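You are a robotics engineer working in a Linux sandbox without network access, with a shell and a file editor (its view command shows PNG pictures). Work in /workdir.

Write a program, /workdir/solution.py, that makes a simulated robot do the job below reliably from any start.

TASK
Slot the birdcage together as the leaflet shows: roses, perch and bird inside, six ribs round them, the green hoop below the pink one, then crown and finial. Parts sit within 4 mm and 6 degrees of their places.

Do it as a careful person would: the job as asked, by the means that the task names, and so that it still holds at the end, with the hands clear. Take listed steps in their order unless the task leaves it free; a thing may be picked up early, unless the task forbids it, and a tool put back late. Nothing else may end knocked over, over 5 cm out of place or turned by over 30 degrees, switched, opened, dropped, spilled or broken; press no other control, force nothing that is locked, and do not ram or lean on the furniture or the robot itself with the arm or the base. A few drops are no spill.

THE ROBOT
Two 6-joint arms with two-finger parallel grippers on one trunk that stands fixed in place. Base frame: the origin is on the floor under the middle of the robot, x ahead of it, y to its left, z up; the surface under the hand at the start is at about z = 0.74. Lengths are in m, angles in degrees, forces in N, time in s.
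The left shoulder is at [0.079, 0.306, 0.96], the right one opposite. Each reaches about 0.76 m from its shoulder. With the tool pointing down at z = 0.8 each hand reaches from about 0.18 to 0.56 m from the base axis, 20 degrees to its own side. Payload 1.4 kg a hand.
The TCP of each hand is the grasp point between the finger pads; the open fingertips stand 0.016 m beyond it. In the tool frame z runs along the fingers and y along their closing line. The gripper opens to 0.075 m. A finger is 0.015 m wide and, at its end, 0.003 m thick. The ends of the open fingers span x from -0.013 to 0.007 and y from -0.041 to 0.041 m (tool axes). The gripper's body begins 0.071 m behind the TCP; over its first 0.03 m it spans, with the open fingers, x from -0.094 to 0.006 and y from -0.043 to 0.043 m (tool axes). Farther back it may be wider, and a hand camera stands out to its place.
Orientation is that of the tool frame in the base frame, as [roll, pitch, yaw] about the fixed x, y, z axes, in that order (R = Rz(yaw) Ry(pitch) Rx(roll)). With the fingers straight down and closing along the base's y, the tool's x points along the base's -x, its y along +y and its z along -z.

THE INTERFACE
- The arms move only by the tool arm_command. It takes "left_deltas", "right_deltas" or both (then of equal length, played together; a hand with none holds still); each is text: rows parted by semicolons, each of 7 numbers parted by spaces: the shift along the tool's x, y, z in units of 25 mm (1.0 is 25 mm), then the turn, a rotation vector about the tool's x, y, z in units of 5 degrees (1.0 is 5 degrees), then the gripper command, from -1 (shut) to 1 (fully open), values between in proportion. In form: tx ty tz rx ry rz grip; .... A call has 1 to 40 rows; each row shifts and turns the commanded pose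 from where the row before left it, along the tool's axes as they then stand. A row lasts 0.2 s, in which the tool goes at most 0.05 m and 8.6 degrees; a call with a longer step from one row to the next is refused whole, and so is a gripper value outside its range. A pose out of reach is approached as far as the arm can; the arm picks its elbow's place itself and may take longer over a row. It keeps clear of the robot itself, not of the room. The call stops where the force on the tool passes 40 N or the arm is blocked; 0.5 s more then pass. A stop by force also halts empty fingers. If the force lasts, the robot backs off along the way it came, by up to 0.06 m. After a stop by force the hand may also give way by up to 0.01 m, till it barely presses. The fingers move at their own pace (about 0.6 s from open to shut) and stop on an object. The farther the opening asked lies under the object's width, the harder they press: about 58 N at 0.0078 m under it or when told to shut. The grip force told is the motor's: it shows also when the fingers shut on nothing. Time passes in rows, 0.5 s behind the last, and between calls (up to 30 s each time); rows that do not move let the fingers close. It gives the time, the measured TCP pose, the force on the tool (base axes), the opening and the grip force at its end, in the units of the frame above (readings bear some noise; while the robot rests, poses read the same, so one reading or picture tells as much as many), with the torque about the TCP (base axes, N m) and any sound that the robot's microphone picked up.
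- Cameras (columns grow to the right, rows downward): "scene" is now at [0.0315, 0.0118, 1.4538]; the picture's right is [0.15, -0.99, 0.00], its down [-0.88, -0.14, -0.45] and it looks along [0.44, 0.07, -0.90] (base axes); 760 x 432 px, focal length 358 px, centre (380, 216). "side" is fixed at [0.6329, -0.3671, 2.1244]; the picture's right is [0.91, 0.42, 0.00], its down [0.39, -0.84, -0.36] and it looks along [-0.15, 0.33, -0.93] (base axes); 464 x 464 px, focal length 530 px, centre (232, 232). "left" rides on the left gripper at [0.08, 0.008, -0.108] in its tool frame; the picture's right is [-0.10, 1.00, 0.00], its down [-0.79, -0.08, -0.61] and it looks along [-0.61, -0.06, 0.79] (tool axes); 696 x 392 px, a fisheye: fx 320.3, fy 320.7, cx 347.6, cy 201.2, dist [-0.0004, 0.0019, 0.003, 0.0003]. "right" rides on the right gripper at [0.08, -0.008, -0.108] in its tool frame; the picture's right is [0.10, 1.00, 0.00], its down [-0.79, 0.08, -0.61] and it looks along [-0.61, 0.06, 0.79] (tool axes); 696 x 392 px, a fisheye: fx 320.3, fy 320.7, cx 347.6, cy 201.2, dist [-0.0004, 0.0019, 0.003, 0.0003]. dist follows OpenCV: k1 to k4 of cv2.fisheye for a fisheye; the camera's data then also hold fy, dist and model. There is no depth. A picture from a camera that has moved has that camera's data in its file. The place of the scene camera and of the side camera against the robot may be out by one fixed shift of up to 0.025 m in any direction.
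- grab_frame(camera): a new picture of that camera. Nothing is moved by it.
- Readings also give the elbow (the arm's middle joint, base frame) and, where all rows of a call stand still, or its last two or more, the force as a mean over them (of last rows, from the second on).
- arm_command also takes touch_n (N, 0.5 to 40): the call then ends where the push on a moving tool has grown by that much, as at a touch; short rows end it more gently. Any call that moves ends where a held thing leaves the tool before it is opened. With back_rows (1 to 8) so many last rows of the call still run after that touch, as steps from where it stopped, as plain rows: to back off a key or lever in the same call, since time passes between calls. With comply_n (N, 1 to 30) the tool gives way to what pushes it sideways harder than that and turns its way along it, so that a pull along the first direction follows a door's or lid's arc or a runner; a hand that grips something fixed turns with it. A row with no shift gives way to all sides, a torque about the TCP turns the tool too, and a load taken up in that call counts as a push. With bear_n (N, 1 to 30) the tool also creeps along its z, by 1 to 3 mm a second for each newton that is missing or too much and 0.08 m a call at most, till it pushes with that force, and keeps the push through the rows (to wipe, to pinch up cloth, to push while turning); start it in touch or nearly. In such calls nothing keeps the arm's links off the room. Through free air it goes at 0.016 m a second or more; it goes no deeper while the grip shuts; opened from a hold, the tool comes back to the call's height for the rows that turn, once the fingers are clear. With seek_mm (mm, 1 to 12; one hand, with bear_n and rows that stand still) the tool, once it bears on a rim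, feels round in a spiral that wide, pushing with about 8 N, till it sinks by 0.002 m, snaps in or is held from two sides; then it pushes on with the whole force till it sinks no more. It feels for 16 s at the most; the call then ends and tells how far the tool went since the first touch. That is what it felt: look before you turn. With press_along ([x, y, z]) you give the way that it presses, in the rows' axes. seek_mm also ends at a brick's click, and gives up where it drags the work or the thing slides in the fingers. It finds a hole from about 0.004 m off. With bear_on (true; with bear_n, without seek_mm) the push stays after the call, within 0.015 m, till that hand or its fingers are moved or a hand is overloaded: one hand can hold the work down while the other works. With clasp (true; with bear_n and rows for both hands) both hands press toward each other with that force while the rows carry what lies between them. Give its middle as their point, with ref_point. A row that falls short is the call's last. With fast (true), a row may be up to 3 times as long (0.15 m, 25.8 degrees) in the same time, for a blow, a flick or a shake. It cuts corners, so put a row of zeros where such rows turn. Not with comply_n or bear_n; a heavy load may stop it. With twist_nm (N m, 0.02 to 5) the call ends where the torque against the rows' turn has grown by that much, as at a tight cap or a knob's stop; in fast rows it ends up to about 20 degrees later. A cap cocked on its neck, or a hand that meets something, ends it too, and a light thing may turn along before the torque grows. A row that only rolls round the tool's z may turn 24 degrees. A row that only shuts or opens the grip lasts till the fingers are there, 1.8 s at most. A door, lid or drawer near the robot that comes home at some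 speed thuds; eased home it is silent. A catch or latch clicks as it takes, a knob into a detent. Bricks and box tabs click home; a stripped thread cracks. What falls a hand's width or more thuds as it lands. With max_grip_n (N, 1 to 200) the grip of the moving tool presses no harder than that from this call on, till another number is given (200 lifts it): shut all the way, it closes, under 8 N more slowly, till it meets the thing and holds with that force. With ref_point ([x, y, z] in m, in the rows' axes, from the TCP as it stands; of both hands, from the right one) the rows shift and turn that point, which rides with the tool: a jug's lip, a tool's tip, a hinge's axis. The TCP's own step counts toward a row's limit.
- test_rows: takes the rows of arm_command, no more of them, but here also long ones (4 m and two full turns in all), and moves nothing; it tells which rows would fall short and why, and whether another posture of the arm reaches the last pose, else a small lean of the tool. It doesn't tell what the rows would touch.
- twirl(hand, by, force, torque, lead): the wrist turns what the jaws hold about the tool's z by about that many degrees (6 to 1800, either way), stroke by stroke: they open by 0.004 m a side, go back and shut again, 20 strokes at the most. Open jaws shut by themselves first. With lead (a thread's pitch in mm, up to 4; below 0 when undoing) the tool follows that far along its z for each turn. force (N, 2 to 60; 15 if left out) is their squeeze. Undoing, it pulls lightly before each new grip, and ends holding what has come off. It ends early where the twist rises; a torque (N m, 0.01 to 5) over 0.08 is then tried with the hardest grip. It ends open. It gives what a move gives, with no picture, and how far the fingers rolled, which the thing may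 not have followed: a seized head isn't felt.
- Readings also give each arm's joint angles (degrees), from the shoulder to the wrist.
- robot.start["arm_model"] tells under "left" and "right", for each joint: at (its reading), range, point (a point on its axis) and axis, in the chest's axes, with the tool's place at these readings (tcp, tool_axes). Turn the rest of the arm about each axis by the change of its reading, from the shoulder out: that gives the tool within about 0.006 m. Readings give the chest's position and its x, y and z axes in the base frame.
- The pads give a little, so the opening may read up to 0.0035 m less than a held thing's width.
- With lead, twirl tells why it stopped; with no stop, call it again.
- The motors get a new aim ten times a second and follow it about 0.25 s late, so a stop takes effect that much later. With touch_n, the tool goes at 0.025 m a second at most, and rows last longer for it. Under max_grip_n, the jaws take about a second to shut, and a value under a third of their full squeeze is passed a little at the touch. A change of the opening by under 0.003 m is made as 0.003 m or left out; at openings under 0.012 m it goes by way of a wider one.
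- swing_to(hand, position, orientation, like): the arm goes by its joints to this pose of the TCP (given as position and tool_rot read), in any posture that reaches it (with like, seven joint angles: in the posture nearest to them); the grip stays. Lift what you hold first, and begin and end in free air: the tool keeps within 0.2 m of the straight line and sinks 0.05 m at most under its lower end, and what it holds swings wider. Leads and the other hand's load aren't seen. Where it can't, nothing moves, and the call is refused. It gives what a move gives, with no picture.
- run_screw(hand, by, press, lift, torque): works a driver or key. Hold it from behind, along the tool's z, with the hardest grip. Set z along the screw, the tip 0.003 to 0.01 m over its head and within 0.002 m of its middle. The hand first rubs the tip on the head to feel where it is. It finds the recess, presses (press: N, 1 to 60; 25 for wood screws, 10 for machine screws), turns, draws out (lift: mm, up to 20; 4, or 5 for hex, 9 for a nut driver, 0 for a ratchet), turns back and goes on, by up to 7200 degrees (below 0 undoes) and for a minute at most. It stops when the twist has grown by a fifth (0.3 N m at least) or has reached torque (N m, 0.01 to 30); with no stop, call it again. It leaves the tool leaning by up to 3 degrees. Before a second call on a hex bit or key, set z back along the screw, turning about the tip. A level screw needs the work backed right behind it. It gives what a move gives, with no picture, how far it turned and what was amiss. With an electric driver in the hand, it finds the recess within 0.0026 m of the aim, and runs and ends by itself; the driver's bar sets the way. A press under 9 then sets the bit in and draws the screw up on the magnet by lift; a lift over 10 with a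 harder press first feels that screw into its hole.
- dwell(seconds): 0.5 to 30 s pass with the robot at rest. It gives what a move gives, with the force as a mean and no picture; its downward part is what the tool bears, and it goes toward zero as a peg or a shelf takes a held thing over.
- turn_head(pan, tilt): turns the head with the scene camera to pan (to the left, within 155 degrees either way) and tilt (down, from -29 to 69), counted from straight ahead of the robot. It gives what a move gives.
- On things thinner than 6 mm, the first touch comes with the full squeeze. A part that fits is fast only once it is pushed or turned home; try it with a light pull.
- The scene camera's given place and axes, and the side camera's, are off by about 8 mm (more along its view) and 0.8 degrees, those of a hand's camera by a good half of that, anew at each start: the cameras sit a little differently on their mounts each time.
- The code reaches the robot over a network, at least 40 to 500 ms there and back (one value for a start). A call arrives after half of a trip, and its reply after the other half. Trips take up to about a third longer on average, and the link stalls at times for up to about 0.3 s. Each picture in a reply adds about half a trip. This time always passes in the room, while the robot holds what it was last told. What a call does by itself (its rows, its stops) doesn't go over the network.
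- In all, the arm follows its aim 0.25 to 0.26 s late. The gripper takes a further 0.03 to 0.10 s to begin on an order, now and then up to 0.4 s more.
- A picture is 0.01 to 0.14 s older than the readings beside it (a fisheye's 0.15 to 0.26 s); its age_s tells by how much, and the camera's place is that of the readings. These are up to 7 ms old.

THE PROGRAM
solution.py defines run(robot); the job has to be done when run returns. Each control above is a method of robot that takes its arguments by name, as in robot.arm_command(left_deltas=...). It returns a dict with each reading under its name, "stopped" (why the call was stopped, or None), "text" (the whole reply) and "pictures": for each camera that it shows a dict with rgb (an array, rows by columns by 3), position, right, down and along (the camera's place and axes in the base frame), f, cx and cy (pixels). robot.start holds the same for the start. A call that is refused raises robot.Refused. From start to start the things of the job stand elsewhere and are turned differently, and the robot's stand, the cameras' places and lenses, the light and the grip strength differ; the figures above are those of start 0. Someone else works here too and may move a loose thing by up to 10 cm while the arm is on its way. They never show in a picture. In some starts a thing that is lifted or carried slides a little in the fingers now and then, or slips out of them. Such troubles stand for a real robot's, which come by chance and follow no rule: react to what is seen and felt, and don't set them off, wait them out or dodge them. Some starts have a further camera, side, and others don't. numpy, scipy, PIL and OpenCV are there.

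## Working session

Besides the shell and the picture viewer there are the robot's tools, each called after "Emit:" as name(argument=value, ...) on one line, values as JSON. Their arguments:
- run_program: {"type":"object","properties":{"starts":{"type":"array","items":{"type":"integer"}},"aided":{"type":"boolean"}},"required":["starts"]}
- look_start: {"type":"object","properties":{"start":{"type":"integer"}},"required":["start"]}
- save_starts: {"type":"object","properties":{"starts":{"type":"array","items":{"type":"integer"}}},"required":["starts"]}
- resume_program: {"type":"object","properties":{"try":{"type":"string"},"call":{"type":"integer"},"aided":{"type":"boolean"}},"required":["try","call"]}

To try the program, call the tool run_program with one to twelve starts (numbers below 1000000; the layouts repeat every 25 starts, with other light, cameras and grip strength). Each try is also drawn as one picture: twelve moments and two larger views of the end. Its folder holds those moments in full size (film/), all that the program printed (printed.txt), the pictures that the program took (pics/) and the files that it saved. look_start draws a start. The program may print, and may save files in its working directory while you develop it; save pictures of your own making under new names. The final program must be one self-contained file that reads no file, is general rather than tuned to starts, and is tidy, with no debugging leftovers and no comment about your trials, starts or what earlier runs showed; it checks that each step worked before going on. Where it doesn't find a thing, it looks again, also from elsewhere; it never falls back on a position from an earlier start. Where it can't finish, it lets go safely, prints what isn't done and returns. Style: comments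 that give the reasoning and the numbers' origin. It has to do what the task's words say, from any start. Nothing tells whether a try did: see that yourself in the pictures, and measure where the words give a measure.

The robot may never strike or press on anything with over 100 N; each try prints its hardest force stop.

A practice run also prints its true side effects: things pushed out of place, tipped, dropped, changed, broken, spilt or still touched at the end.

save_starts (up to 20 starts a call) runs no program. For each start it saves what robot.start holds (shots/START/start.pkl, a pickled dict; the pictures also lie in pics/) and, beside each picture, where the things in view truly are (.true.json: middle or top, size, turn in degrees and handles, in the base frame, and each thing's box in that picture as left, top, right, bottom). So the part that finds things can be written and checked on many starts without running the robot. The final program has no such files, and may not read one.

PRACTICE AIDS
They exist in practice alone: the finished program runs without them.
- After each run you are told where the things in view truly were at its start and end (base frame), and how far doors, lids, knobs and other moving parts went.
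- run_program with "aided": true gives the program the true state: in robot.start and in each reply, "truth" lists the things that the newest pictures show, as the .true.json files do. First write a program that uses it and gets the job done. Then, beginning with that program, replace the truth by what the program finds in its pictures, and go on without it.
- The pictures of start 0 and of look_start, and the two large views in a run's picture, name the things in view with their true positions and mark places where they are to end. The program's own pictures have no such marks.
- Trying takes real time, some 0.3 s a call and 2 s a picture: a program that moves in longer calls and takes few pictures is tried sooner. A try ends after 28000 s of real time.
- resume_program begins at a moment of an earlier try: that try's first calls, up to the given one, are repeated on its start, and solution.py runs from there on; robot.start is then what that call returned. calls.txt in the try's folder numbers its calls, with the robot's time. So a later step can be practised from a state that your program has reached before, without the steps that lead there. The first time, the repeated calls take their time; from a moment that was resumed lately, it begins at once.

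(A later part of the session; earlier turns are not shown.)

Emit:
run_program(starts=[27,53,31,33,41,46,47,49])

```text
start 27: the program ran to its end; ended at 1087 s after 508 calls; force stops 0; side effects: none; picture: runs/017_start27/film.png
truly, at the start (base frame, m): small pink rose middle [0.309, 0.199, 0.762], turned 151.0 degrees; small pink rose middle [0.226, 0.013, 0.762], turned 175.0 degrees; small pink rose middle [0.224, 0.137, 0.762], turned 0.0 degrees; gilt perch middle [0.304, 0.106, 0.755], turned 10.0 degrees; blue wooden bird middle [0.233, -0.208, 0.757], turned 96.0 degrees; white cage rib middle [0.436, 0.295, 0.839], turned -180.0 degrees; white cage rib middle [0.436, 0.249, 0.839], turned -180.0 degrees; white cage rib middle [0.436, 0.203, 0.839], turned -180.0 degrees; white cage rib middle [0.436, 0.157, 0.839], turned -180.0 degrees; white cage rib middle [0.436, 0.111, 0.839], turned -180.0 degrees; white cage rib middle [0.436, 0.065, 0.839], turned -180.0 degrees; green hoop middle [0.445, -0.267, 0.757], turned -90.0 degrees; pink hoop middle [0.445, -0.446, 0.757], turned -90.0 degrees; gilt crown middle [0.211, -0.326, 0.755], turned -160.0 degrees; white finial middle [0.231, -0.063, 0.766], turned 87.0 degrees; birdcage floor middle [0.435, -0.08, 0.758], turned -90.0 degrees
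truly, at the end (base frame, m): small pink rose middle [0.45, -0.054, 0.778], turned 121.0 degrees; small pink rose middle [0.45, -0.105, 0.778], turned 116.0 degrees; small pink rose middle [0.406, -0.08, 0.778], turned 32.0 degrees; gilt perch middle [0.435, -0.08, 0.79], turned 43.0 degrees; blue wooden bird middle [0.435, -0.08, 0.834], turned -68.0 degrees; white cage rib middle [0.471, -0.059, 0.844], turned 30.0 degrees; white cage rib middle [0.471, -0.101, 0.844], turned -30.0 degrees; white cage rib middle [0.436, -0.038, 0.844], turned 90.0 degrees; white cage rib middle [0.399, -0.059, 0.844], turned 150.0 degrees; white cage rib middle [0.399, -0.101, 0.844], turned -149.0 degrees; white cage rib middle [0.435, -0.121, 0.844], turned -90.0 degrees; green hoop middle [0.435, -0.081, 0.809], turned -90.0 degrees; pink hoop middle [0.436, -0.079, 0.862], turned -89.0 degrees; gilt crown middle [0.436, -0.081, 0.936], turned -16.0 degrees; white finial middle [0.436, -0.081, 0.959], turned 147.0 degrees; birdcage floor middle [0.435, -0.08, 0.758], turned -90.0 degrees
Trying again, as the fingers shut to 0 mm on the rib
The birdcage is together.

start 53: the program ran to its end; ended at 1136 s after 563 calls; force stops 0; side effects: none; picture: runs/017_start53/film.png
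truly, at the start (base frame, m): small pink rose middle [0.311, 0.127, 0.756], turned 103.0 degrees; small pink rose middle [0.316, -0.12, 0.756], turned 129.0 degrees; small pink rose middle [0.337, 0.224, 0.762], turned -9.0 degrees; gilt perch middle [0.33, 0.016, 0.755], turned 29.0 degrees; blue wooden bird middle [0.416, 0.136, 0.757], turned -144.0 degrees; white cage rib middle [0.537, 0.295, 0.839], turned 180.0 degrees; white cage rib middle [0.537, 0.249, 0.839], turned 180.0 degrees; white cage rib middle [0.537, 0.203, 0.839], turned 180.0 degrees; white cage rib middle [0.537, 0.157, 0.839], turned 180.0 degrees; white cage rib middle [0.537, 0.111, 0.839], turned 180.0 degrees; white cage rib middle [0.537, 0.065, 0.839], turned 180.0 degrees; green hoop middle [0.545, -0.267, 0.757], turned -90.0 degrees; pink hoop middle [0.545, -0.446, 0.757], turned -90.0 degrees; gilt crown middle [0.328, -0.328, 0.756], turned -51.0 degrees; white finial middle [0.31, -0.232, 0.76], turned -180.0 degrees; teal craft board middle [0.5, -0.08, 0.753], turned -90.0 degrees
truly, at the end (base frame, m): small pink rose middle [0.506, -0.08, 0.778], turned 118.0 degrees; small pink rose middle [0.55, -0.105, 0.778], turned 8.0 degrees; small pink rose middle [0.55, -0.055, 0.778], turned 21.0 degrees; gilt perch middle [0.535, -0.08, 0.79], turned 118.0 degrees; blue wooden bird middle [0.535, -0.08, 0.834], turned -70.0 degrees; white cage rib middle [0.571, -0.059, 0.844], turned 30.0 degrees; white cage rib middle [0.571, -0.101, 0.844], turned -30.0 degrees; white cage rib middle [0.534, -0.039, 0.844], turned 89.0 degrees; white cage rib middle [0.499, -0.059, 0.844], turned 150.0 degrees; white cage rib middle [0.499, -0.1, 0.844], turned -149.0 degrees; white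 cage rib middle [0.535, -0.121, 0.844], turned -90.0 degrees; green hoop middle [0.536, -0.08, 0.809], turned 90.0 degrees; pink hoop middle [0.536, -0.081, 0.862], turned -90.0 degrees; gilt crown middle [0.535, -0.081, 0.936], turned 54.0 degrees; white finial middle [0.535, -0.08, 0.959], turned -135.0 degrees
Trying again, as the right hand was stopped on its way: stopped in row 5 (right hand): the held thing left the tool; the commanded pose is now the measured one
The birdcage is together.

start 31: the program ran to its end; ended at 1334 s after 676 calls; force stops 0; side effects: none; picture: runs/017_start31/film.png
truly, at the start (base frame, m): small pink rose middle [0.203, 0.039, 0.756], turned 146.0 degrees; small pink rose middle [0.231, -0.023, 0.762], turned 1.0 degrees; small pink rose middle [0.355, 0.105, 0.762], turned 163.0 degrees; gilt perch middle [0.278, -0.349, 0.755], turned 101.0 degrees; blue wooden bird middle [0.211, -0.13, 0.752], turned 153.0 degrees; white cage rib middle [0.437, 0.345, 0.839], turned 180.0 degrees; white cage rib middle [0.437, 0.299, 0.839], turned 180.0 degrees; white cage rib middle [0.437, 0.253, 0.839], turned 180.0 degrees; white cage rib middle [0.437, 0.207, 0.839], turned 180.0 degrees; white cage rib middle [0.437, 0.161, 0.839], turned 180.0 degrees; white cage rib middle [0.437, 0.115, 0.839], turned 180.0 degrees; green hoop middle [0.445, -0.217, 0.757], turned -90.0 degrees; pink hoop middle [0.445, -0.396, 0.757], turned -90.0 degrees; gilt crown middle [0.215, -0.273, 0.756], turned -57.0 degrees; white finial middle [0.243, -0.179, 0.766], turned -22.0 degrees; birdcage floor middle [0.435, -0.03, 0.758], turned -90.0 degrees
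truly, at the end (base frame, m): small pink rose middle [0.406, -0.03, 0.778], turned -79.0 degrees; small pink rose middle [0.45, -0.055, 0.778], turned -59.0 degrees; small pink rose middle [0.45, -0.005, 0.778], turned -167.0 degrees; gilt perch middle [0.435, -0.03, 0.79], turned 121.0 degrees; blue wooden bird middle [0.436, -0.03, 0.834], turned -70.0 degrees; white cage rib middle [0.471, -0.009, 0.844], turned 30.0 degrees; white cage rib middle [0.471, -0.051, 0.844], turned -30.0 degrees; white cage rib middle [0.435, 0.011, 0.844], turned 90.0 degrees; white cage rib middle [0.399, -0.01, 0.844], turned 150.0 degrees; white cage rib middle [0.399, -0.051, 0.844], turned -150.0 degrees; white cage rib middle [0.435, -0.071, 0.844], turned -90.0 degrees; green hoop middle [0.436, -0.031, 0.809], turned 126.0 degrees; pink hoop middle [0.434, -0.03, 0.862], turned 90.0 degrees; gilt crown middle [0.436, -0.031, 0.936], turned 93.0 degrees; white finial middle [0.243, -0.179, 0.766], turned -22.0 degrees
Trying again, as the fingers shut to 0 mm on the rose
Trying again, as the rib meets something over its place
Trying again, as the green hoop doesn't go into its place
Trying again, as the green hoop doesn't go into its place
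Trying again, as the green hoop doesn't go into its place
Trying again, as the green hoop doesn't go into its place
Trying again, as the right hand was stopped on its way: stopped in row 11 (right hand): the held thing left the tool; the commanded pose is now the measured one
Trying again, as the right hand was stopped on its way: stopped in row 6 (right hand): the held thing left the tool; the commanded pose is now the measured one
Not in place: finial

start 33: the program ran to its end; ended at 918 s after 485 calls; force stops 0; side effects: none; picture: runs/017_start33/film.png
truly, at the start (base frame, m): small pink rose middle [0.402, 0.125, 0.762], turned 24.0 degrees; small pink rose middle [0.256, 0.18, 0.756], turned -161.0 degrees; small pink rose middle [0.339, 0.185, 0.762], turned 25.0 degrees; gilt perch middle [0.274, 0.094, 0.755], turned 2.0 degrees; blue wooden bird middle [0.273, -0.071, 0.758], turned 177.0 degrees; white cage rib middle [0.486, 0.295, 0.839], turned -180.0 degrees; white cage rib middle [0.486, 0.249, 0.839], turned -180.0 degrees; white cage rib middle [0.486, 0.203, 0.839], turned -180.0 degrees; white cage rib middle [0.486, 0.157, 0.839], turned -180.0 degrees; white cage rib middle [0.486, 0.111, 0.839], turned -180.0 degrees; white cage rib middle [0.486, 0.065, 0.839], turned -180.0 degrees; green hoop middle [0.495, -0.267, 0.757], turned -90.0 degrees; pink hoop middle [0.495, -0.446, 0.757], turned -90.0 degrees; gilt crown middle [0.276, -0.292, 0.756], turned -34.0 degrees; white finial middle [0.272, 0.056, 0.766], turned -177.0 degrees; teal craft board middle [0.45, -0.08, 0.753], turned -90.0 degrees
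truly, at the end (base frame, m): small pink rose middle [0.5, -0.054, 0.778], turned 23.0 degrees; small pink rose middle [0.457, -0.08, 0.778], turned 155.0 degrees; small pink rose middle [0.5, -0.105, 0.778], turned -50.0 degrees; gilt perch middle [0.486, -0.08, 0.79], turned 29.0 degrees; blue wooden bird middle [0.485, -0.08, 0.834], turned -71.0 degrees; white cage rib middle [0.521, -0.059, 0.844], turned 30.0 degrees; white cage rib middle [0.521, -0.1, 0.844], turned -30.0 degrees; white cage rib middle [0.486, -0.039, 0.844], turned 90.0 degrees; white cage rib middle [0.449, -0.059, 0.844], turned 150.0 degrees; white cage rib middle [0.45, -0.101, 0.844], turned -150.0 degrees; white cage rib middle [0.486, -0.121, 0.844], turned -90.0 degrees; green hoop middle [0.485, -0.08, 0.809], turned -90.0 degrees; pink hoop middle [0.485, -0.079, 0.862], turned -89.0 degrees; gilt crown middle [0.486, -0.081, 0.936], turned 73.0 degrees; white finial middle [0.486, -0.081, 0.959], turned -150.0 degrees; birdcage floor middle [0.485, -0.08, 0.758], turned -90.0 degrees
The birdcage is together.

start 41: the program ran to its end; ended at 1150 s after 474 calls; force stops 0; side effects: none; picture: runs/017_start41/film.png
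truly, at the start (base frame, m): small pink rose middle [0.211, -0.063, 0.756], turned -56.0 degrees; small pink rose middle [0.225, 0.118, 0.762], turned -90.0 degrees; small pink rose middle [0.232, -0.124, 0.762], turned -156.0 degrees; gilt perch middle [0.269, 0.268, 0.755], turned -8.0 degrees; blue wooden bird middle [0.192, -0.23, 0.751], turned -16.0 degrees; white cage rib middle [0.436, 0.345, 0.839], turned -180.0 degrees; white cage rib middle [0.436, 0.299, 0.839], turned -180.0 degrees; white cage rib middle [0.436, 0.253, 0.839], turned -180.0 degrees; white cage rib middle [0.436, 0.207, 0.839], turned -180.0 degrees; white cage rib middle [0.436, 0.161, 0.839], turned -180.0 degrees; white cage rib middle [0.436, 0.115, 0.839], turned -180.0 degrees; green hoop middle [0.445, -0.217, 0.757], turned -90.0 degrees; pink hoop middle [0.445, -0.396, 0.757], turned -90.0 degrees; gilt crown middle [0.236, -0.28, 0.756], turned -136.0 degrees; white finial middle [0.254, -0.2, 0.754], turned 12.0 degrees; birdcage floor middle [0.435, -0.03, 0.758], turned -90.0 degrees
truly, at the end (base frame, m): small pink rose middle [0.408, -0.03, 0.778], turned 80.0 degrees; small pink rose middle [0.451, -0.054, 0.778], turned 45.0 degrees; small pink rose middle [0.45, -0.004, 0.778], turned -22.0 degrees; gilt perch middle [0.437, -0.029, 0.79], turned 37.0 degrees; blue wooden bird middle [0.437, -0.029, 0.834], turned -69.0 degrees; white cage rib middle [0.472, -0.009, 0.844], turned 30.0 degrees; white cage rib middle [0.472, -0.05, 0.844], turned -30.0 degrees; white cage rib middle [0.436, 0.012, 0.844], turned 90.0 degrees; white cage rib middle [0.4, -0.009, 0.844], turned 149.0 degrees; white cage rib middle [0.4, -0.049, 0.844], turned -150.0 degrees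; white cage rib middle [0.437, -0.071, 0.844], turned -90.0 degrees; green hoop middle [0.437, -0.03, 0.809], turned -90.0 degrees; pink hoop middle [0.437, -0.031, 0.862], turned -90.0 degrees; gilt crown middle [0.437, -0.031, 0.936], turned 15.0 degrees; white finial middle [0.437, -0.031, 0.959], turned 164.0 degrees; birdcage floor middle [0.436, -0.029, 0.758], turned -90.0 degrees
Trying again, as the right hand was stopped on its way: stopped in row 5 (right hand): the held thing left the tool; the commanded pose is now the measured one
Trying again, as the finial is no longer where it was
The birdcage is together.

start 46: the program ran to its end; ended at 1319 s after 714 calls; force stops 0; side effects: cage rib on the floor; picture: runs/017_start46/film.png
truly, at the start (base frame, m): small pink rose middle [0.288, 0.306, 0.762], turned -160.0 degrees; small pink rose middle [0.265, 0.208, 0.762], turned 71.0 degrees; small pink rose middle [0.326, 0.101, 0.762], turned -65.0 degrees; gilt perch middle [0.242, 0.138, 0.754], turned -180.0 degrees; blue wooden bird middle [0.204, -0.107, 0.749], turned 3.0 degrees; white cage rib middle [0.437, 0.345, 0.839], turned 180.0 degrees; white cage rib middle [0.437, 0.299, 0.839], turned 180.0 degrees; white cage rib middle [0.437, 0.253, 0.839], turned 180.0 degrees; white cage rib middle [0.437, 0.207, 0.839], turned 180.0 degrees; white cage rib middle [0.437, 0.161, 0.839], turned 180.0 degrees; white cage rib middle [0.437, 0.115, 0.839], turned 180.0 degrees; green hoop middle [0.445, -0.217, 0.757], turned -90.0 degrees; pink hoop middle [0.445, -0.396, 0.757], turned -90.0 degrees; gilt crown middle [0.287, -0.265, 0.756], turned 78.0 degrees; white finial middle [0.289, -0.35, 0.766], turned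 156.0 degrees; teal craft board middle [0.4, -0.03, 0.753], turned -90.0 degrees
truly, at the end (base frame, m): small pink rose middle [0.453, -0.054, 0.778], turned 75.0 degrees; small pink rose middle [0.453, -0.004, 0.778], turned 55.0 degrees; small pink rose middle [0.41, -0.029, 0.778], turned -46.0 degrees; gilt perch middle [0.438, -0.029, 0.79], turned 13.0 degrees; blue wooden bird middle [0.438, -0.028, 0.834], turned -73.0 degrees; white cage rib middle [0.474, -0.008, 0.844], turned 30.0 degrees; white cage rib middle [0.055, -0.244, 0.002], turned -86.0 degrees; white cage rib middle [0.402, -0.122, 0.757], turned -147.0 degrees; white cage rib middle [0.473, -0.051, 0.845], turned -31.0 degrees; white cage rib middle [0.402, -0.049, 0.845], turned -150.0 degrees; white cage rib middle [0.437, -0.07, 0.844], turned -90.0 degrees; green hoop middle [0.468, -0.219, 0.754], turned -100.0 degrees; pink hoop middle [0.445, -0.396, 0.757], turned -90.0 degrees; gilt crown middle [0.287, -0.265, 0.756], turned 78.0 degrees; white finial middle [0.289, -0.35, 0.766], turned 156.0 degrees
Trying again, as the rose is no longer where it was
Trying again, as the fingers shut to 0 mm on the rib
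Trying again, as the right hand can't get out of the way
Trying again, as the right hand can't get out of the way
Trying again, as the fingers shut to 0 mm on the rib
Trying again, as the rib meets something over its place
Trying again, as the rib doesn't come to stand over its place
Trying again, as the rib doesn't come to stand over its place
Trying again, as the rib meets something over its place
Trying again, as the rib is no longer where it was
Trying again, as the fingers shut to 0 mm on the rib
Not in place: rib, rib, green hoop, pink hoop, crown, finial

start 47: the program ran to its end; ended at 947 s after 514 calls; force stops 0; side effects: none; picture: runs/017_start47/film.png
truly, at the start (base frame, m): small pink rose middle [0.212, 0.01, 0.756], turned 9.0 degrees; small pink rose middle [0.325, 0.066, 0.762], turned -129.0 degrees; small pink rose middle [0.238, 0.168, 0.762], turned -32.0 degrees; gilt perch middle [0.312, -0.267, 0.754], turned -171.0 degrees; blue wooden bird middle [0.24, -0.275, 0.756], turned 146.0 degrees; white cage rib middle [0.436, 0.245, 0.839], turned -180.0 degrees; white cage rib middle [0.436, 0.199, 0.839], turned -180.0 degrees; white cage rib middle [0.436, 0.153, 0.839], turned -180.0 degrees; white cage rib middle [0.436, 0.107, 0.839], turned -180.0 degrees; white cage rib middle [0.436, 0.061, 0.839], turned -180.0 degrees; white cage rib middle [0.436, 0.015, 0.839], turned -180.0 degrees; green hoop middle [0.445, -0.317, 0.757], turned -90.0 degrees; pink hoop middle [0.445, -0.496, 0.757], turned -90.0 degrees; gilt crown middle [0.302, -0.45, 0.756], turned -160.0 degrees; white finial middle [0.311, -0.311, 0.766], turned -79.0 degrees; birdcage floor middle [0.435, -0.13, 0.758], turned -90.0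 degrees
truly, at the end (base frame, m): small pink rose middle [0.407, -0.13, 0.778], turned -50.0 degrees; small pink rose middle [0.45, -0.104, 0.778], turned -144.0 degrees; small pink rose middle [0.45, -0.154, 0.778], turned -91.0 degrees; gilt perch middle [0.435, -0.13, 0.79], turned 43.0 degrees; blue wooden bird middle [0.435, -0.129, 0.834], turned -70.0 degrees; white cage rib middle [0.471, -0.108, 0.844], turned 30.0 degrees; white cage rib middle [0.471, -0.15, 0.844], turned -30.0 degrees; white cage rib middle [0.436, -0.088, 0.844], turned 90.0 degrees; white cage rib middle [0.399, -0.108, 0.844], turned 150.0 degrees; white cage rib middle [0.399, -0.15, 0.844], turned -149.0 degrees; white cage rib middle [0.435, -0.17, 0.844], turned -89.0 degrees; green hoop middle [0.436, -0.129, 0.809], turned -90.0 degrees; pink hoop middle [0.436, -0.129, 0.862], turned -90.0 degrees; gilt crown middle [0.436, -0.13, 0.936], turned -24.0 degrees; white finial middle [0.436, -0.13, 0.959], turned 25.0 degrees; birdcage floor middle [0.435, -0.129, 0.758], turned -90.0 degrees
Trying again, as the bird doesn't go into its place
The birdcage is together.

start 49: the program ran to its end; ended at 879 s after 501 calls; force stops 0; side effects: none; picture: runs/017_start49/film.png
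truly, at the start (base frame, m): small pink rose middle [0.346, 0.018, 0.762], turned 25.0 degrees; small pink rose middle [0.458, 0.078, 0.762], turned -115.0 degrees; small pink rose middle [0.33, -0.076, 0.762], turned -3.0 degrees; gilt perch middle [0.306, -0.212, 0.751], turned 54.0 degrees; blue wooden bird middle [0.312, -0.123, 0.751], turned -114.0 degrees; white cage rib middle [0.536, 0.295, 0.839], turned -180.0 degrees; white cage rib middle [0.536, 0.249, 0.839], turned -180.0 degrees; white cage rib middle [0.536, 0.203, 0.839], turned -180.0 degrees; white cage rib middle [0.536, 0.157, 0.839], turned -180.0 degrees; white cage rib middle [0.536, 0.111, 0.839], turned -180.0 degrees; white cage rib middle [0.536, 0.065, 0.839], turned -180.0 degrees; green hoop middle [0.545, -0.267, 0.757], turned -90.0 degrees; pink hoop middle [0.545, -0.446, 0.757], turned -90.0 degrees; gilt crown middle [0.384, -0.307, 0.756], turned -95.0 degrees; white finial middle [0.343, -0.369, 0.766], turned 162.0 degrees; teal craft board middle [0.5, -0.08, 0.753], turned -90.0 degrees
truly, at the end (base frame, m): small pink rose middle [0.506, -0.08, 0.778], turned -20.0 degrees; small pink rose middle [0.55, -0.054, 0.778], turned -85.0 degrees; small pink rose middle [0.55, -0.105, 0.778], turned -33.0 degrees; gilt perch middle [0.535, -0.079, 0.79], turned 150.0 degrees; blue wooden bird middle [0.535, -0.079, 0.834], turned -70.0 degrees; white cage rib middle [0.571, -0.059, 0.844], turned 30.0 degrees; white cage rib middle [0.571, -0.1, 0.844], turned -30.0 degrees; white cage rib middle [0.535, -0.039, 0.844], turned 90.0 degrees; white cage rib middle [0.499, -0.059, 0.844], turned 150.0 degrees; white cage rib middle [0.499, -0.1, 0.844], turned -150.0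 degrees; white cage rib middle [0.535, -0.121, 0.844], turned -89.0 degrees; green hoop middle [0.535, -0.08, 0.809], turned -90.0 degrees; pink hoop middle [0.536, -0.081, 0.862], turned -90.0 degrees; gilt crown middle [0.534, -0.08, 0.936], turned -95.0 degrees; white finial middle [0.534, -0.08, 0.959], turned -93.0 degrees
The birdcage is together.
```

```bash
cd /workdir; for r in 27 53 31 33 41 46 47 49; do echo "=== $r"; grep -E "FILL|PRINT|CAGE|BOARD" runs/017_start$r/log.txt | sed -e 's/\[state [0-9]*\]//' | awk '/FILL/{printf "%s%s ", $3":", $NF; next}{print ""; print substr($0,1,150)}'; echo; done
```

```text
=== 27
0:t=33 1:t=81 2:t=129 3:t=174 4:t=219 5:t=305 6:t=394 
 1566 PRINT Trying again, as the fingers shut to 0 mm on the rib
7:t=656 8:t=713 9:t=762 10:t=809 11:t=846 12:t=907 13:t=958 14:t=1014 
 4263 PRINT The birdcage is together.

=== 53
0:t=10 1:t=79 2:t=127 3:t=171 4:t=260 5:t=485 6:t=551 7:t=642 8:t=694 9:t=746 10:t=792 11:t=831 
 3312 PRINT Trying again, as the right hand was stopped on its way: stopped in row 5 (right hand): the held thing left the tool; the commanded pose is
12:t=969 13:t=1026 14:t=1067 
 4581 PRINT The birdcage is together.

=== 31
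0:t=9 
  143 PRINT Trying again, as the fingers shut to 0 mm on the rose
1:t=89 2:t=134 3:t=185 4:t=228 5:t=316 
 1386 PRINT Trying again, as the rib meets something over its place
6:t=411 7:t=521 8:t=576 9:t=628 10:t=672 11:t=710 
 3297 PRINT Trying again, as the green hoop doesn't go into its place

 3659 PRINT Trying again, as the green hoop doesn't go into its place

 3861 PRINT Trying again, as the green hoop doesn't go into its place

 4112 PRINT Trying again, as the green hoop doesn't go into its place
12:t=1064 
 4701 PRINT Trying again, as the right hand was stopped on its way: stopped in row 11 (right hand): the held thing left the tool; the commanded pose i

 4843 PRINT Trying again, as the right hand was stopped on its way: stopped in row 6 (right hand): the held thing left the tool; the commanded pose is
13:t=1256 
 5527 PRINT Not in place: finial

=== 33
0:t=10 1:t=74 2:t=121 3:t=167 4:t=243 5:t=339 6:t=406 7:t=492 8:t=546 9:t=597 10:t=641 11:t=678 12:t=735 13:t=783 14:t=845 
 3824 PRINT The birdcage is together.

=== 41
0:t=33 1:t=90 2:t=151 3:t=203 4:t=259 5:t=360 6:t=452 7:t=563 8:t=628 9:t=690 10:t=739 11:t=787 
 3236 PRINT Trying again, as the right hand was stopped on its way: stopped in row 5 (right hand): the held thing left the tool; the commanded pose is
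12:t=905 13:t=966 14:t=1028 
 4406 PRINT Trying again, as the finial is no longer where it was

 4848 PRINT The birdcage is together.

=== 46
0:t=11 
  130 PRINT Trying again, as the rose is no longer where it was
1:t=77 2:t=129 3:t=175 4:t=259 5:t=391 6:t=467 
 1951 PRINT Trying again, as the fingers shut to 0 mm on the rib

 1957 PRINT Trying again, as the right hand can't get out of the way

 1974 PRINT Trying again, as the right hand can't get out of the way

 2122 PRINT Trying again, as the fingers shut to 0 mm on the rib

 2933 PRINT Trying again, as the rib meets something over its place

 3722 PRINT Trying again, as the rib doesn't come to stand over its place

 4550 PRINT Trying again, as the rib doesn't come to stand over its place

 4737 PRINT Trying again, as the rib meets something over its place

 4870 PRINT Trying again, as the rib is no longer where it was
7:t=1135 8:t=1188 9:t=1246 
 5855 PRINT Trying again, as the fingers shut to 0 mm on the rib

 5886    CAGE MOVED [3.1 1.4 0. ] tilt 0.0 yaw -0.8

 5953 PRINT Not in place: rib, rib, green hoop, pink hoop, crown, finial

=== 47
0:t=29 1:t=71 2:t=122 3:t=172 4:t=223 
 1069 PRINT Trying again, as the bird doesn't go into its place
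5:t=359 6:t=435 7:t=514 8:t=562 9:t=608 10:t=689 11:t=723 12:t=782 13:t=832 14:t=884 
 3948 PRINT The birdcage is together.

=== 49
0:t=10 1:t=72 2:t=106 3:t=146 4:t=186 5:t=307 6:t=383 7:t=460 8:t=515 9:t=562 10:t=625 11:t=663 12:t=710 13:t=764 14:t=815 
 3672 PRINT The birdcage is together.
```

```bash
cd /workdir; cat tools/lg.sh; awk '$1>=1750 && $1<=2960' runs/017_start46/log.txt | cut -c1-210
```

```text
#!/bin/bash
# lg.sh RUN START from_call to_call : log between two call numbers
awk -v a=$3 -v b=$4 '{ if (match($0,/#[0-9]+ /)) n=substr($0,RSTART+1,RLENGTH-2)+0; if (n>=a && n<=b) print substr($0,7,'${5:-150}') }' /workdir/runs/$(printf %03d $1)_start$2/log.txt | sed 's/  */ /g'
 1757      #233 arm l 4  F [-0.  0. -0.] w 3.2/56N 
 1759      #234 shot 91 l [ 0.3  0.5 -0.1  0.   0.1  0. ] 
 1759    =measure sup 0.97 dP [ 0.1  1.  -0.8 -0.1  0.3  0.5] [-13.9 328.9  49.1] tilt 0.1 yaw 179.5
 1759   pass_on  [state 234] t=481
 1760   hand_over giver 75/-80/r0 [-91. -67. 124.] taker r w14 @[1, -9, 73] 4/21/r0 open 32 c6.7 c11.2
 1829      #235 arm l 40  F [-0. -1.  2.] w 3.2/56N 
 1838      #236 arm l 37  F [-1.  1.  0.] w 3.2/56N 
 1854      #237 arm r 15  F [1. 0. 1.] w 32.3/0N 
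 1857      #238 shot 92 l NOT LOCATED 
 1860      #239 shot 93 r [-0.1  1.   0.5  0.   0.   0.1] 
 1863    =measure sup 0.45 dP [-1.8 -0.3  0.3  0.  -0.5 -0.3] [-554.6 -433.6  507.4] tilt 105.9 yaw -33.1 axis 66
 1885      #240 arm r 40  F [ 1.  1. -0.] w 32.3/0N 
 1889      #241 arm r 30  F [-0. -0. -0.] w 32.3/0N 
 1895      #242 arm r 40  F [ 0.  0. -0.] w 32.3/0N 
 1898      #243 arm r 24  F [1. 0. 0.] w 32.3/0N 
 1903      #244 arm r 40  F [ 0.  0. -0.] w 32.3/0N 
 1907      #245 arm r 24  F [0. 0. 1.] w 32.3/0N 
 1913      #246 arm r 40 {'touch_n': 10} F [ 0. -1. -2.] w 32.3/0N 
 1916      #247 arm r 40 {'touch_n': 10} F [ 1. -0. -0.] w 32.3/0N 
 1920      #248 arm r 40 {'touch_n': 10} F [ 0.  1. -0.] w 32.3/0N 
 1924      #249 arm r 11 {'touch_n': 10} F [ 1.  0. -0.] w 32.3/0N 
 1929      #250 arm r 40  F [ 0. -0. -0.] w 32.3/0N 
 1932      #251 arm r 23  F [ 0. -0. -0.] w 32.3/0N 
 1937      #252 arm r 40  F [ 0. -0. -0.] w 32.3/0N 
 1940      #253 arm r 23  F [ 1. -0. -0.] w 32.3/0N 
 1945      #254 arm r 1 {'max_grip_n': 200} F [ 1. -0.  1.] w 0.0/40N 
 1949      #255 arm r 1 {'max_grip_n': 200} F [0. 0. 1.] w 32.0/0N 
 1951      #256 arm r 3  F [-1. -0.  0.] w 32.0/0N 
 1951 PRINT Trying again, as the fingers shut to 0 mm on the rib
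 1951   pass_on  [state 256] t=527
 1954      #257 shot 94 l NOT LOCATED 
 1957    =measure sup 0.42 dP [ 1.4 -0.  -1.2  0.1  0.7  0.1] [-553.2 -433.9  506.3] tilt 105.5 yaw -32.3 axis 67
 1957   hand_over giver 75/-80/r0 [ -91. -147.  124.] taker r w14 @[1, -9, 73] 4/22/r0 open 32 c6.7 c11.3
 1957 PRINT Trying again, as the right hand can't get out of the way
 1957   pass_on  [state 257] t=527
 1970      #258 shot 95 l NOT LOCATED 
 1973    =measure sup 0.44 dP [-1.6  0.1  0.2 -0.1 -0.5 -0.2] [-554.3 -433.   507.1] tilt 105.8 yaw -32.8 axis 66
 1974   hand_over giver 75/-80/r0 [-146. -146.  174.] taker r w14 @[1, -9, 73] 4/21/r0 open 32 c6.7 c12.1
 1974 PRINT Trying again, as the right hand can't get out of the way
 1974   pass_on  [state 258] t=527
 1987      #259 shot 96 l NOT LOCATED 
 1991    =measure sup 0.44 dP [-1.7 -0.2  0.3  0.1 -0.5 -0.1] [-555.6 -432.   507.7] tilt 105.9 yaw -33.4 axis 66
 1991   hand_over giver 55/-60/r0 [-146.   14.  174.] taker r w14 @[1, -9, 73] 21/110/r-3 open 32 c6.7 c12.4
 2015      #260 arm l 34  F [ 0.  0. -0.] w 3.2/56N 
 2023      #261 arm r 6  F [0. 0. 1.] w 32.0/0N 
 2025      #262 shot 97 l NOT LOCATED 
 2029      #263 shot 98 r [ 1.1 -1.5  0.4 -0.1 -0.1 -0.2] 
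 2030    =measure sup 0.42 dP [-1.2 -0.4 -0.   0.2 -0.3 -0. ] [-556.5 -431.3  507.7] tilt 106.0 yaw -33.8 axis 65
 2043      #264 arm r 40  F [1. 1. 0.] w 32.0/0N 
 2046      #265 arm r 30  F [1. 1. 1.] w 32.0/0N 
 2052      #266 arm r 40  F [2. 0. 0.] w 32.0/0N 
 2056      #267 arm r 26  F [0. 2. 0.] w 32.0/0N 
 2063      #268 arm r 40  F [ 0. -0.  0.] w 32.0/0N 
 2066      #269 arm r 26  F [1. 0. 0.] w 32.0/0N 
 2072      #270 arm r 40 {'touch_n': 10} F [ 1.  0. -0.] w 32.0/0N 
 2077      #271 arm r 40 {'touch_n': 10} F [0. 0. 0.] w 32.0/0N 
 2082      #272 arm r 40 {'touch_n': 10} F [2. 1. 0.] w 32.0/0N 
 2094      #273 arm r 21 {'touch_n': 10} F [ 1.  1. -0.] w 32.0/0N 
 2100      #274 arm r 40  F [ 0.  0. -0.] w 32.0/0N 
 2103      #275 arm r 23  F [1. 0. 0.] w 32.0/0N 
 2108      #276 arm r 40  F [2. 0. 0.] w 32.0/0N 
 2112      #277 arm r 23  F [1. 0. 1.] w 32.0/0N 
 2116      #278 arm r 1 {'max_grip_n': 200} F [ 1.  0. -0.] w 0.0/43N 
 2120      #279 arm r 1 {'max_grip_n': 200} F [ 0.  0. -1.] w 32.0/0N 
 2122      #280 arm r 3  F [-0. -0. -0.] w 32.0/0N 
 2122 PRINT Trying again, as the fingers shut to 0 mm on the rib
 2123   pass_on  [state 280] t=564
 2125      #281 shot 99 l NOT LOCATED 
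 2126    =measure sup 0.42 dP [ 1.  -0.  -1.   0.   0.5 -0. ] [-555.4 -431.3  506.8] tilt 105.6 yaw -33.2 axis 66
 2126   put_down 
 2126   set_down l wNone @None 70/0/r0 open 21.2 c3.2
 2153      #282 arm l 40  F [0. 1. 0.] w 3.2/56N 
 2157      #283 arm l 30  F [ 0. -1. -0.] w 3.2/56N 
 2159      #284 shot 100 l NOT LOCATED 
 2160    =measure sup 0.43 dP [-1.2 -0.  -0.  -0.  -0.3  0. ] [-555.9 -430.5  506.9] tilt 105.8 yaw -33.5 axis 65
 2172      #285 arm l 40 {'touch_n': 10} F [0. 0. 1.] w 3.2/56N 
 2177      #286 arm l 40 {'touch_n': 10} F [ 1. -0.  0.] w 3.2/56N 
 2183      #287 arm l 40 {'touch_n': 10} F [-1.  1.  1.] w 3.2/56N 
 2188      #288 arm l 38 {'touch_n': 10} F [0. 0. 0.] w 3.2/56N 
 2191      #289 arm l 1 {'max_grip_n': 200} F [0. 0. 0.] w 21.4/0N  heard: thud, thud
 2193      #290 arm l 4  F [ 0.  0. -1.] w 21.4/0N 
 2195      #291 shot 101 l NOT LOCATED 
 2196    =sight False None
 2196   search rib
 2207      #292 arm l 40  F [ 0. -1. -1.] w 21.4/0N 
 2209      #293 arm l 4  F [ 0. -2.  2.] w 21.4/0N 
 2219      #294 arm l 40  F [-1. -2.  0.] w 21.4/0N 
 2220      #295 arm l 2  F [-0.  1. -1.] w 21.4/0N 
 2222      #296 shot 102 l NOT LOCATED 
 2225      #297 shot 103 r [-0.3  0.2  0.5  0.  -0.1  0.1] 
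 2228      #298 shot 104 s  
 2259      #299 arm l 40  F [-0.  0. -0.] w 21.4/0N 
 2263      #300 arm l 1  F [-0. -2.  0.] w 74.9/0N 
 2265      #301 shot 105 l NOT LOCATED 
 2271      #302 arm r 29  F [1. 2. 0.] w 32.0/0N 
 2273      #303 shot 106 r [ 0.5 -0.2  0.5 -0.1 -0.1 -0. ] 
 2300      #304 arm l 40  F [-0. -1. -0.] w 74.9/0N 
 2302      #305 arm l 11  F [ 0. -1.  0.] w 74.9/0N 
 2304      #306 shot 107 l NOT LOCATED 
 2321      #307 arm r 22  F [ 3. -1.  2.] w 74.6/0N 
 2323      #308 shot 108 r [ 2.1  0.7  0.1  0.2 -0.3  0.2] 
 2355      #309 arm l 30  F [ 2. -2.  1.] w 74.9/0N 
 2358      #310 shot 109 l [ 0.8  0.1 -0.4  0.1  0.1  0. ] 
 2365      #311 arm l 10  F [2. 0. 1.] w 74.9/0N 
 2373      #312 arm r 12  F [-2. -1. -2.] w 74.6/0N 
 2375      #313 shot 110 r [-0.1 -1.8  0.7 -0.2 -0.1 -0.3] 
 2410      #314 arm l 10  F [1. 0. 1.] w 74.9/0N 
 2412      #315 shot 111 l [ 0.2  0.9  0.9  0.  -0.1  0.2] 
 2419      #316 arm r 10  F [-1.  0. -0.] w 74.6/0N 
 2421      #317 shot 112 r [-0.7 -1.7  1.3 -0.2 -0.  -0.2] 
 2450      #318 arm l 17  F [1. 0. 0.] w 74.9/0N 
 2453      #319 shot 113 l [-0.3  0.3  0.9 -0.  -0.1 -0.1] 
 2465      #320 arm r 17  F [-2.  0.  0.] w 74.6/0N 
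 2467      #321 shot 114 r [-0.7 -0.1  0.7 -0.2  0.1  0.2] 
 2486      #322 arm l 12  F [-3. -0.  0.] w 74.9/0N 
 2489      #323 shot 115 l [ 0.5  0.2  0.1  0.  -0.2  0. ] 
 2496      #324 arm r 13  F [-2. -1. -2.] w 74.6/0N 
 2499      #325 shot 116 r [ 1.6  0.4 -0.3  0.1 -0.3 -0.3] 
 2506    =search lost ['rib']
 2506   audit  [state 325] t=680
 2531      #326 arm l 7  F [0. 0. 1.] w 74.9/0N 
 2531    =watch True 0/-100/r0 [-53.  51. 151.]
 2534      #327 shot 117 l [-0.5 -0.2  0.   0.   0.1 -0.1] 
 2543      #328 arm r 7  F [-4. -2. -1.] w 74.6/0N 
 2543    =watch True 10/17/r-2 [ 14. -69. 148.]
 2546      #329 shot 118 r [-0.8 -1.9  0.7 -0.1  0.1 -0.2] 
 2547    =refit rose sup 0.84 n 37 off [ 0.3  0.3 -0.7] 1.80
 2547    =refit rose sup 0.87 n 97 off [ 0.6  0.6 -0.6] 1.80
 2548    =refit rose sup 0.91 n 109 off [ 0.9 -0.7 -0.5] 0.40
 2548    =refit perch sup 0.92 n 76 off [ 0.6 -0.3 -0.7] 0.60
 2548    =refit bird sup 0.93 n 247 off [ 1.4 -1.2 -1.3] 2.90
 2549    =refit rib sup 0.78 n 154 off [-0.4 -0.2  0.3] 0.30
 2549   fetch  [state 329] t=693
 2550   pick rib at [-13.5 283.   20.1] tilt 0.3 yaw -179.5: l w12.5 @[2, -10, 60] 60/-89/r9 open 30.5 c4.0
 2589      #330 arm l 31  F [ 1.  1. -0.] w 31.0/0N 
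 2592      #331 shot 119 l [ 1.2 -0.1 -0.6 -0.  -0.1 -0. ] 
 2593    =sight True [-14.7 283.1  20.3] tilt 0.5 yaw 178.1
 2601      #332 arm l 8 {'touch_n': 10} F [0. 0. 1.] w 31.0/0N 
 2603      #333 arm l 1  F [-1.  0.  0.] w 31.0/0N 
 2610      #334 arm l 1 {'max_grip_n': 200} F [2. 0. 0.] w 11.5/56N 
 2617      #335 arm l 4  F [ 2.  1. -0.] w 11.5/56N 
 2620      #336 shot 120 l [ 0.1  0.1 -0.9 -0.   0.   0.1] 
 2621    =measure sup 0.65 dP [ 0.4 -0.3 -0.3  0.1 -0.   0.5] [-14.6 283.2  47.8] tilt 0.8 yaw 178.0
 2621   pass_on  [state 336] t=712
 2622   hand_over giver 55/-100/r0 [ -36. -147.  174.] taker r w4 @[-8, 0, 121] 49/-16/r6 open 22 c3.3 c9.3
 2640      #337 arm r 13  F [ 0. -1.  2.] w 74.6/0N 
 2663      #338 arm l 23  F [ 2. -1.  0.] w 11.5/56N 
 2668      #339 arm r 1 {'max_grip_n': 200} F [-0. -0.  0.] w 21.4/0N 
 2697      #340 arm r 26  F [-2.  1.  1.] w 21.4/0N 
 2700      #341 shot 121 l [-0.7  0.7 -1.8  0.2  0.1 -0. ] 
 2707      #342 shot 122 r [-0.3  0.9  0.3 -0.1 -0.   0. ] 
 2707    =measure sup 0.73 dP [ 0.2 -0.1 -0.1  1.6 -0.4 -0.9] [   0.3 -191.3  152.3] tilt 73.4 yaw 80.7 axis 144
 2716      #343 arm r 1  F [ 0. -2.  0.] w 21.4/0N 
 2724      #344 arm r 8 {'touch_n': 10} F [ 0.  0. -1.] w 21.4/0N 
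 2730      #345 arm r 1 {'max_grip_n': 200} F [1. 0. 1.] w 3.2/56N 
 2734      #346 arm l 1 {'max_grip_n': 200} F [ 2. -1.  0.] w 29.4/0N 
 2742      #347 arm l 4  F [-2.  1. -1.] w 29.4/0N 
 2745      #348 shot 123 r [ 0.2  0.  -0.2 -0.   0.  -0. ] 
 2749      #349 shot 124 l [-0.5 -0.8  1.2 -0.1 -0.2 -0.3] 
 2750    =measure sup 0.89 dP [ 0.7  0.1  1.2 -0.   1.1 -0. ] [  -0.1 -191.6  151.7] tilt 73.8 yaw 80.5 axis 144
 2776      #350 arm l 21  F [2. 1. 2.] w 29.4/0N 
 2776   pass_on  [state 350] t=747
 2776   insert r w4 @[-10, 0, 122] 31/-30/r-5 open 22 c2.7
 2804      #351 arm r 24  F [ 3.  2. -1.] w 3.2/56N 
 2872      #352 arm l 37  F [-0.  1. -2.] w 29.4/0N 
 2872    =watch True 32/22/r0 [-178.  108.  285.]
 2875      #353 shot 125 r [-1.2  0.3 -0.4 -0.   0.1  0.1] 
 2881      #354 shot 126 l [-0.1 -0.4 -0.1 -0.   0.1 -0. ] 
 2881    =measure sup 0.82 dP [-2.2  0.4  1.4 -0.2 -0.6 -0.1] tip [-0.7 -1.3] h 26.9 lean [-0.4 -0.1  0.4]
 2890      #355 arm r 2 {'touch_n': 15.0} F [1. 0. 1.] w 3.2/56N 
 2893      #356 arm r 1  F [ 1. -0.  0.] w 3.2/56N 
 2896      #357 arm r 1  F [ 1.  2. -0.] w 3.2/56N 
 2899      #358 shot 127 r [-0.   0.   0.2  0.   0.  -0. ] 
 2903      #359 shot 128 l [0.  0.2 0.  0.  0.  0. ] 
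 2904    =measure sup 0.80 dP [-1.8  0.2  0.9 -0.  -0.4  0.1] tip [ 1.8 -2. ] h 24.4 lean [-0.5 -0.7  0.4]
 2912      #360 arm r 1 {'touch_n': 15.0} F [-0.  0.  1.] w 3.2/56N 
 2916      #361 arm r 1  F [-0.  1.  0.] w 3.2/56N 
 2919      #362 arm r 1  F [ 0. -0.  1.] w 3.2/56N 
 2922      #363 shot 129 r [0.  0.1 0.  0.  0.  0. ] 
 2926      #364 shot 130 l [ 0.  0.  0.  0. -0. -0.] 
 2926    =measure sup 0.82 dP [-0.6  0.2  0.5 -0.  -0.1  0. ] tip [ 2.5 -2.4] h 24.2 lean [-0.6 -0.7  0.3]
 2933      #365 arm r 2  F [-1. -1. -0.] w 3.2/56N 
 2933 PRINT Trying again, as the rib meets something over its place
 2933   pass_on  [state 365] t=780
 2936      #366 shot 131 r [ 0.  -0.1  0.1 -0.  -0.  -0. ] 
 2937    =measure sup 0.81 dP [-2.2  0.1  0.7 -0.1 -0.7 -0.2] tip [ 5.8 -2.7] h 30.9 lean [-0.8 -1.4  0.6]
 2937   insert r w4 @[-14, -1, 122] 29/-30/r-5 open 22 c5.5
 2955      #367 arm l 14  F [1. 1. 1.] w 29.4/0N 
 2959      #368 arm r 1  F [-2. -1. -0.] w 3.2/56N 
```

View /workdir/runs/017_start46/film.png

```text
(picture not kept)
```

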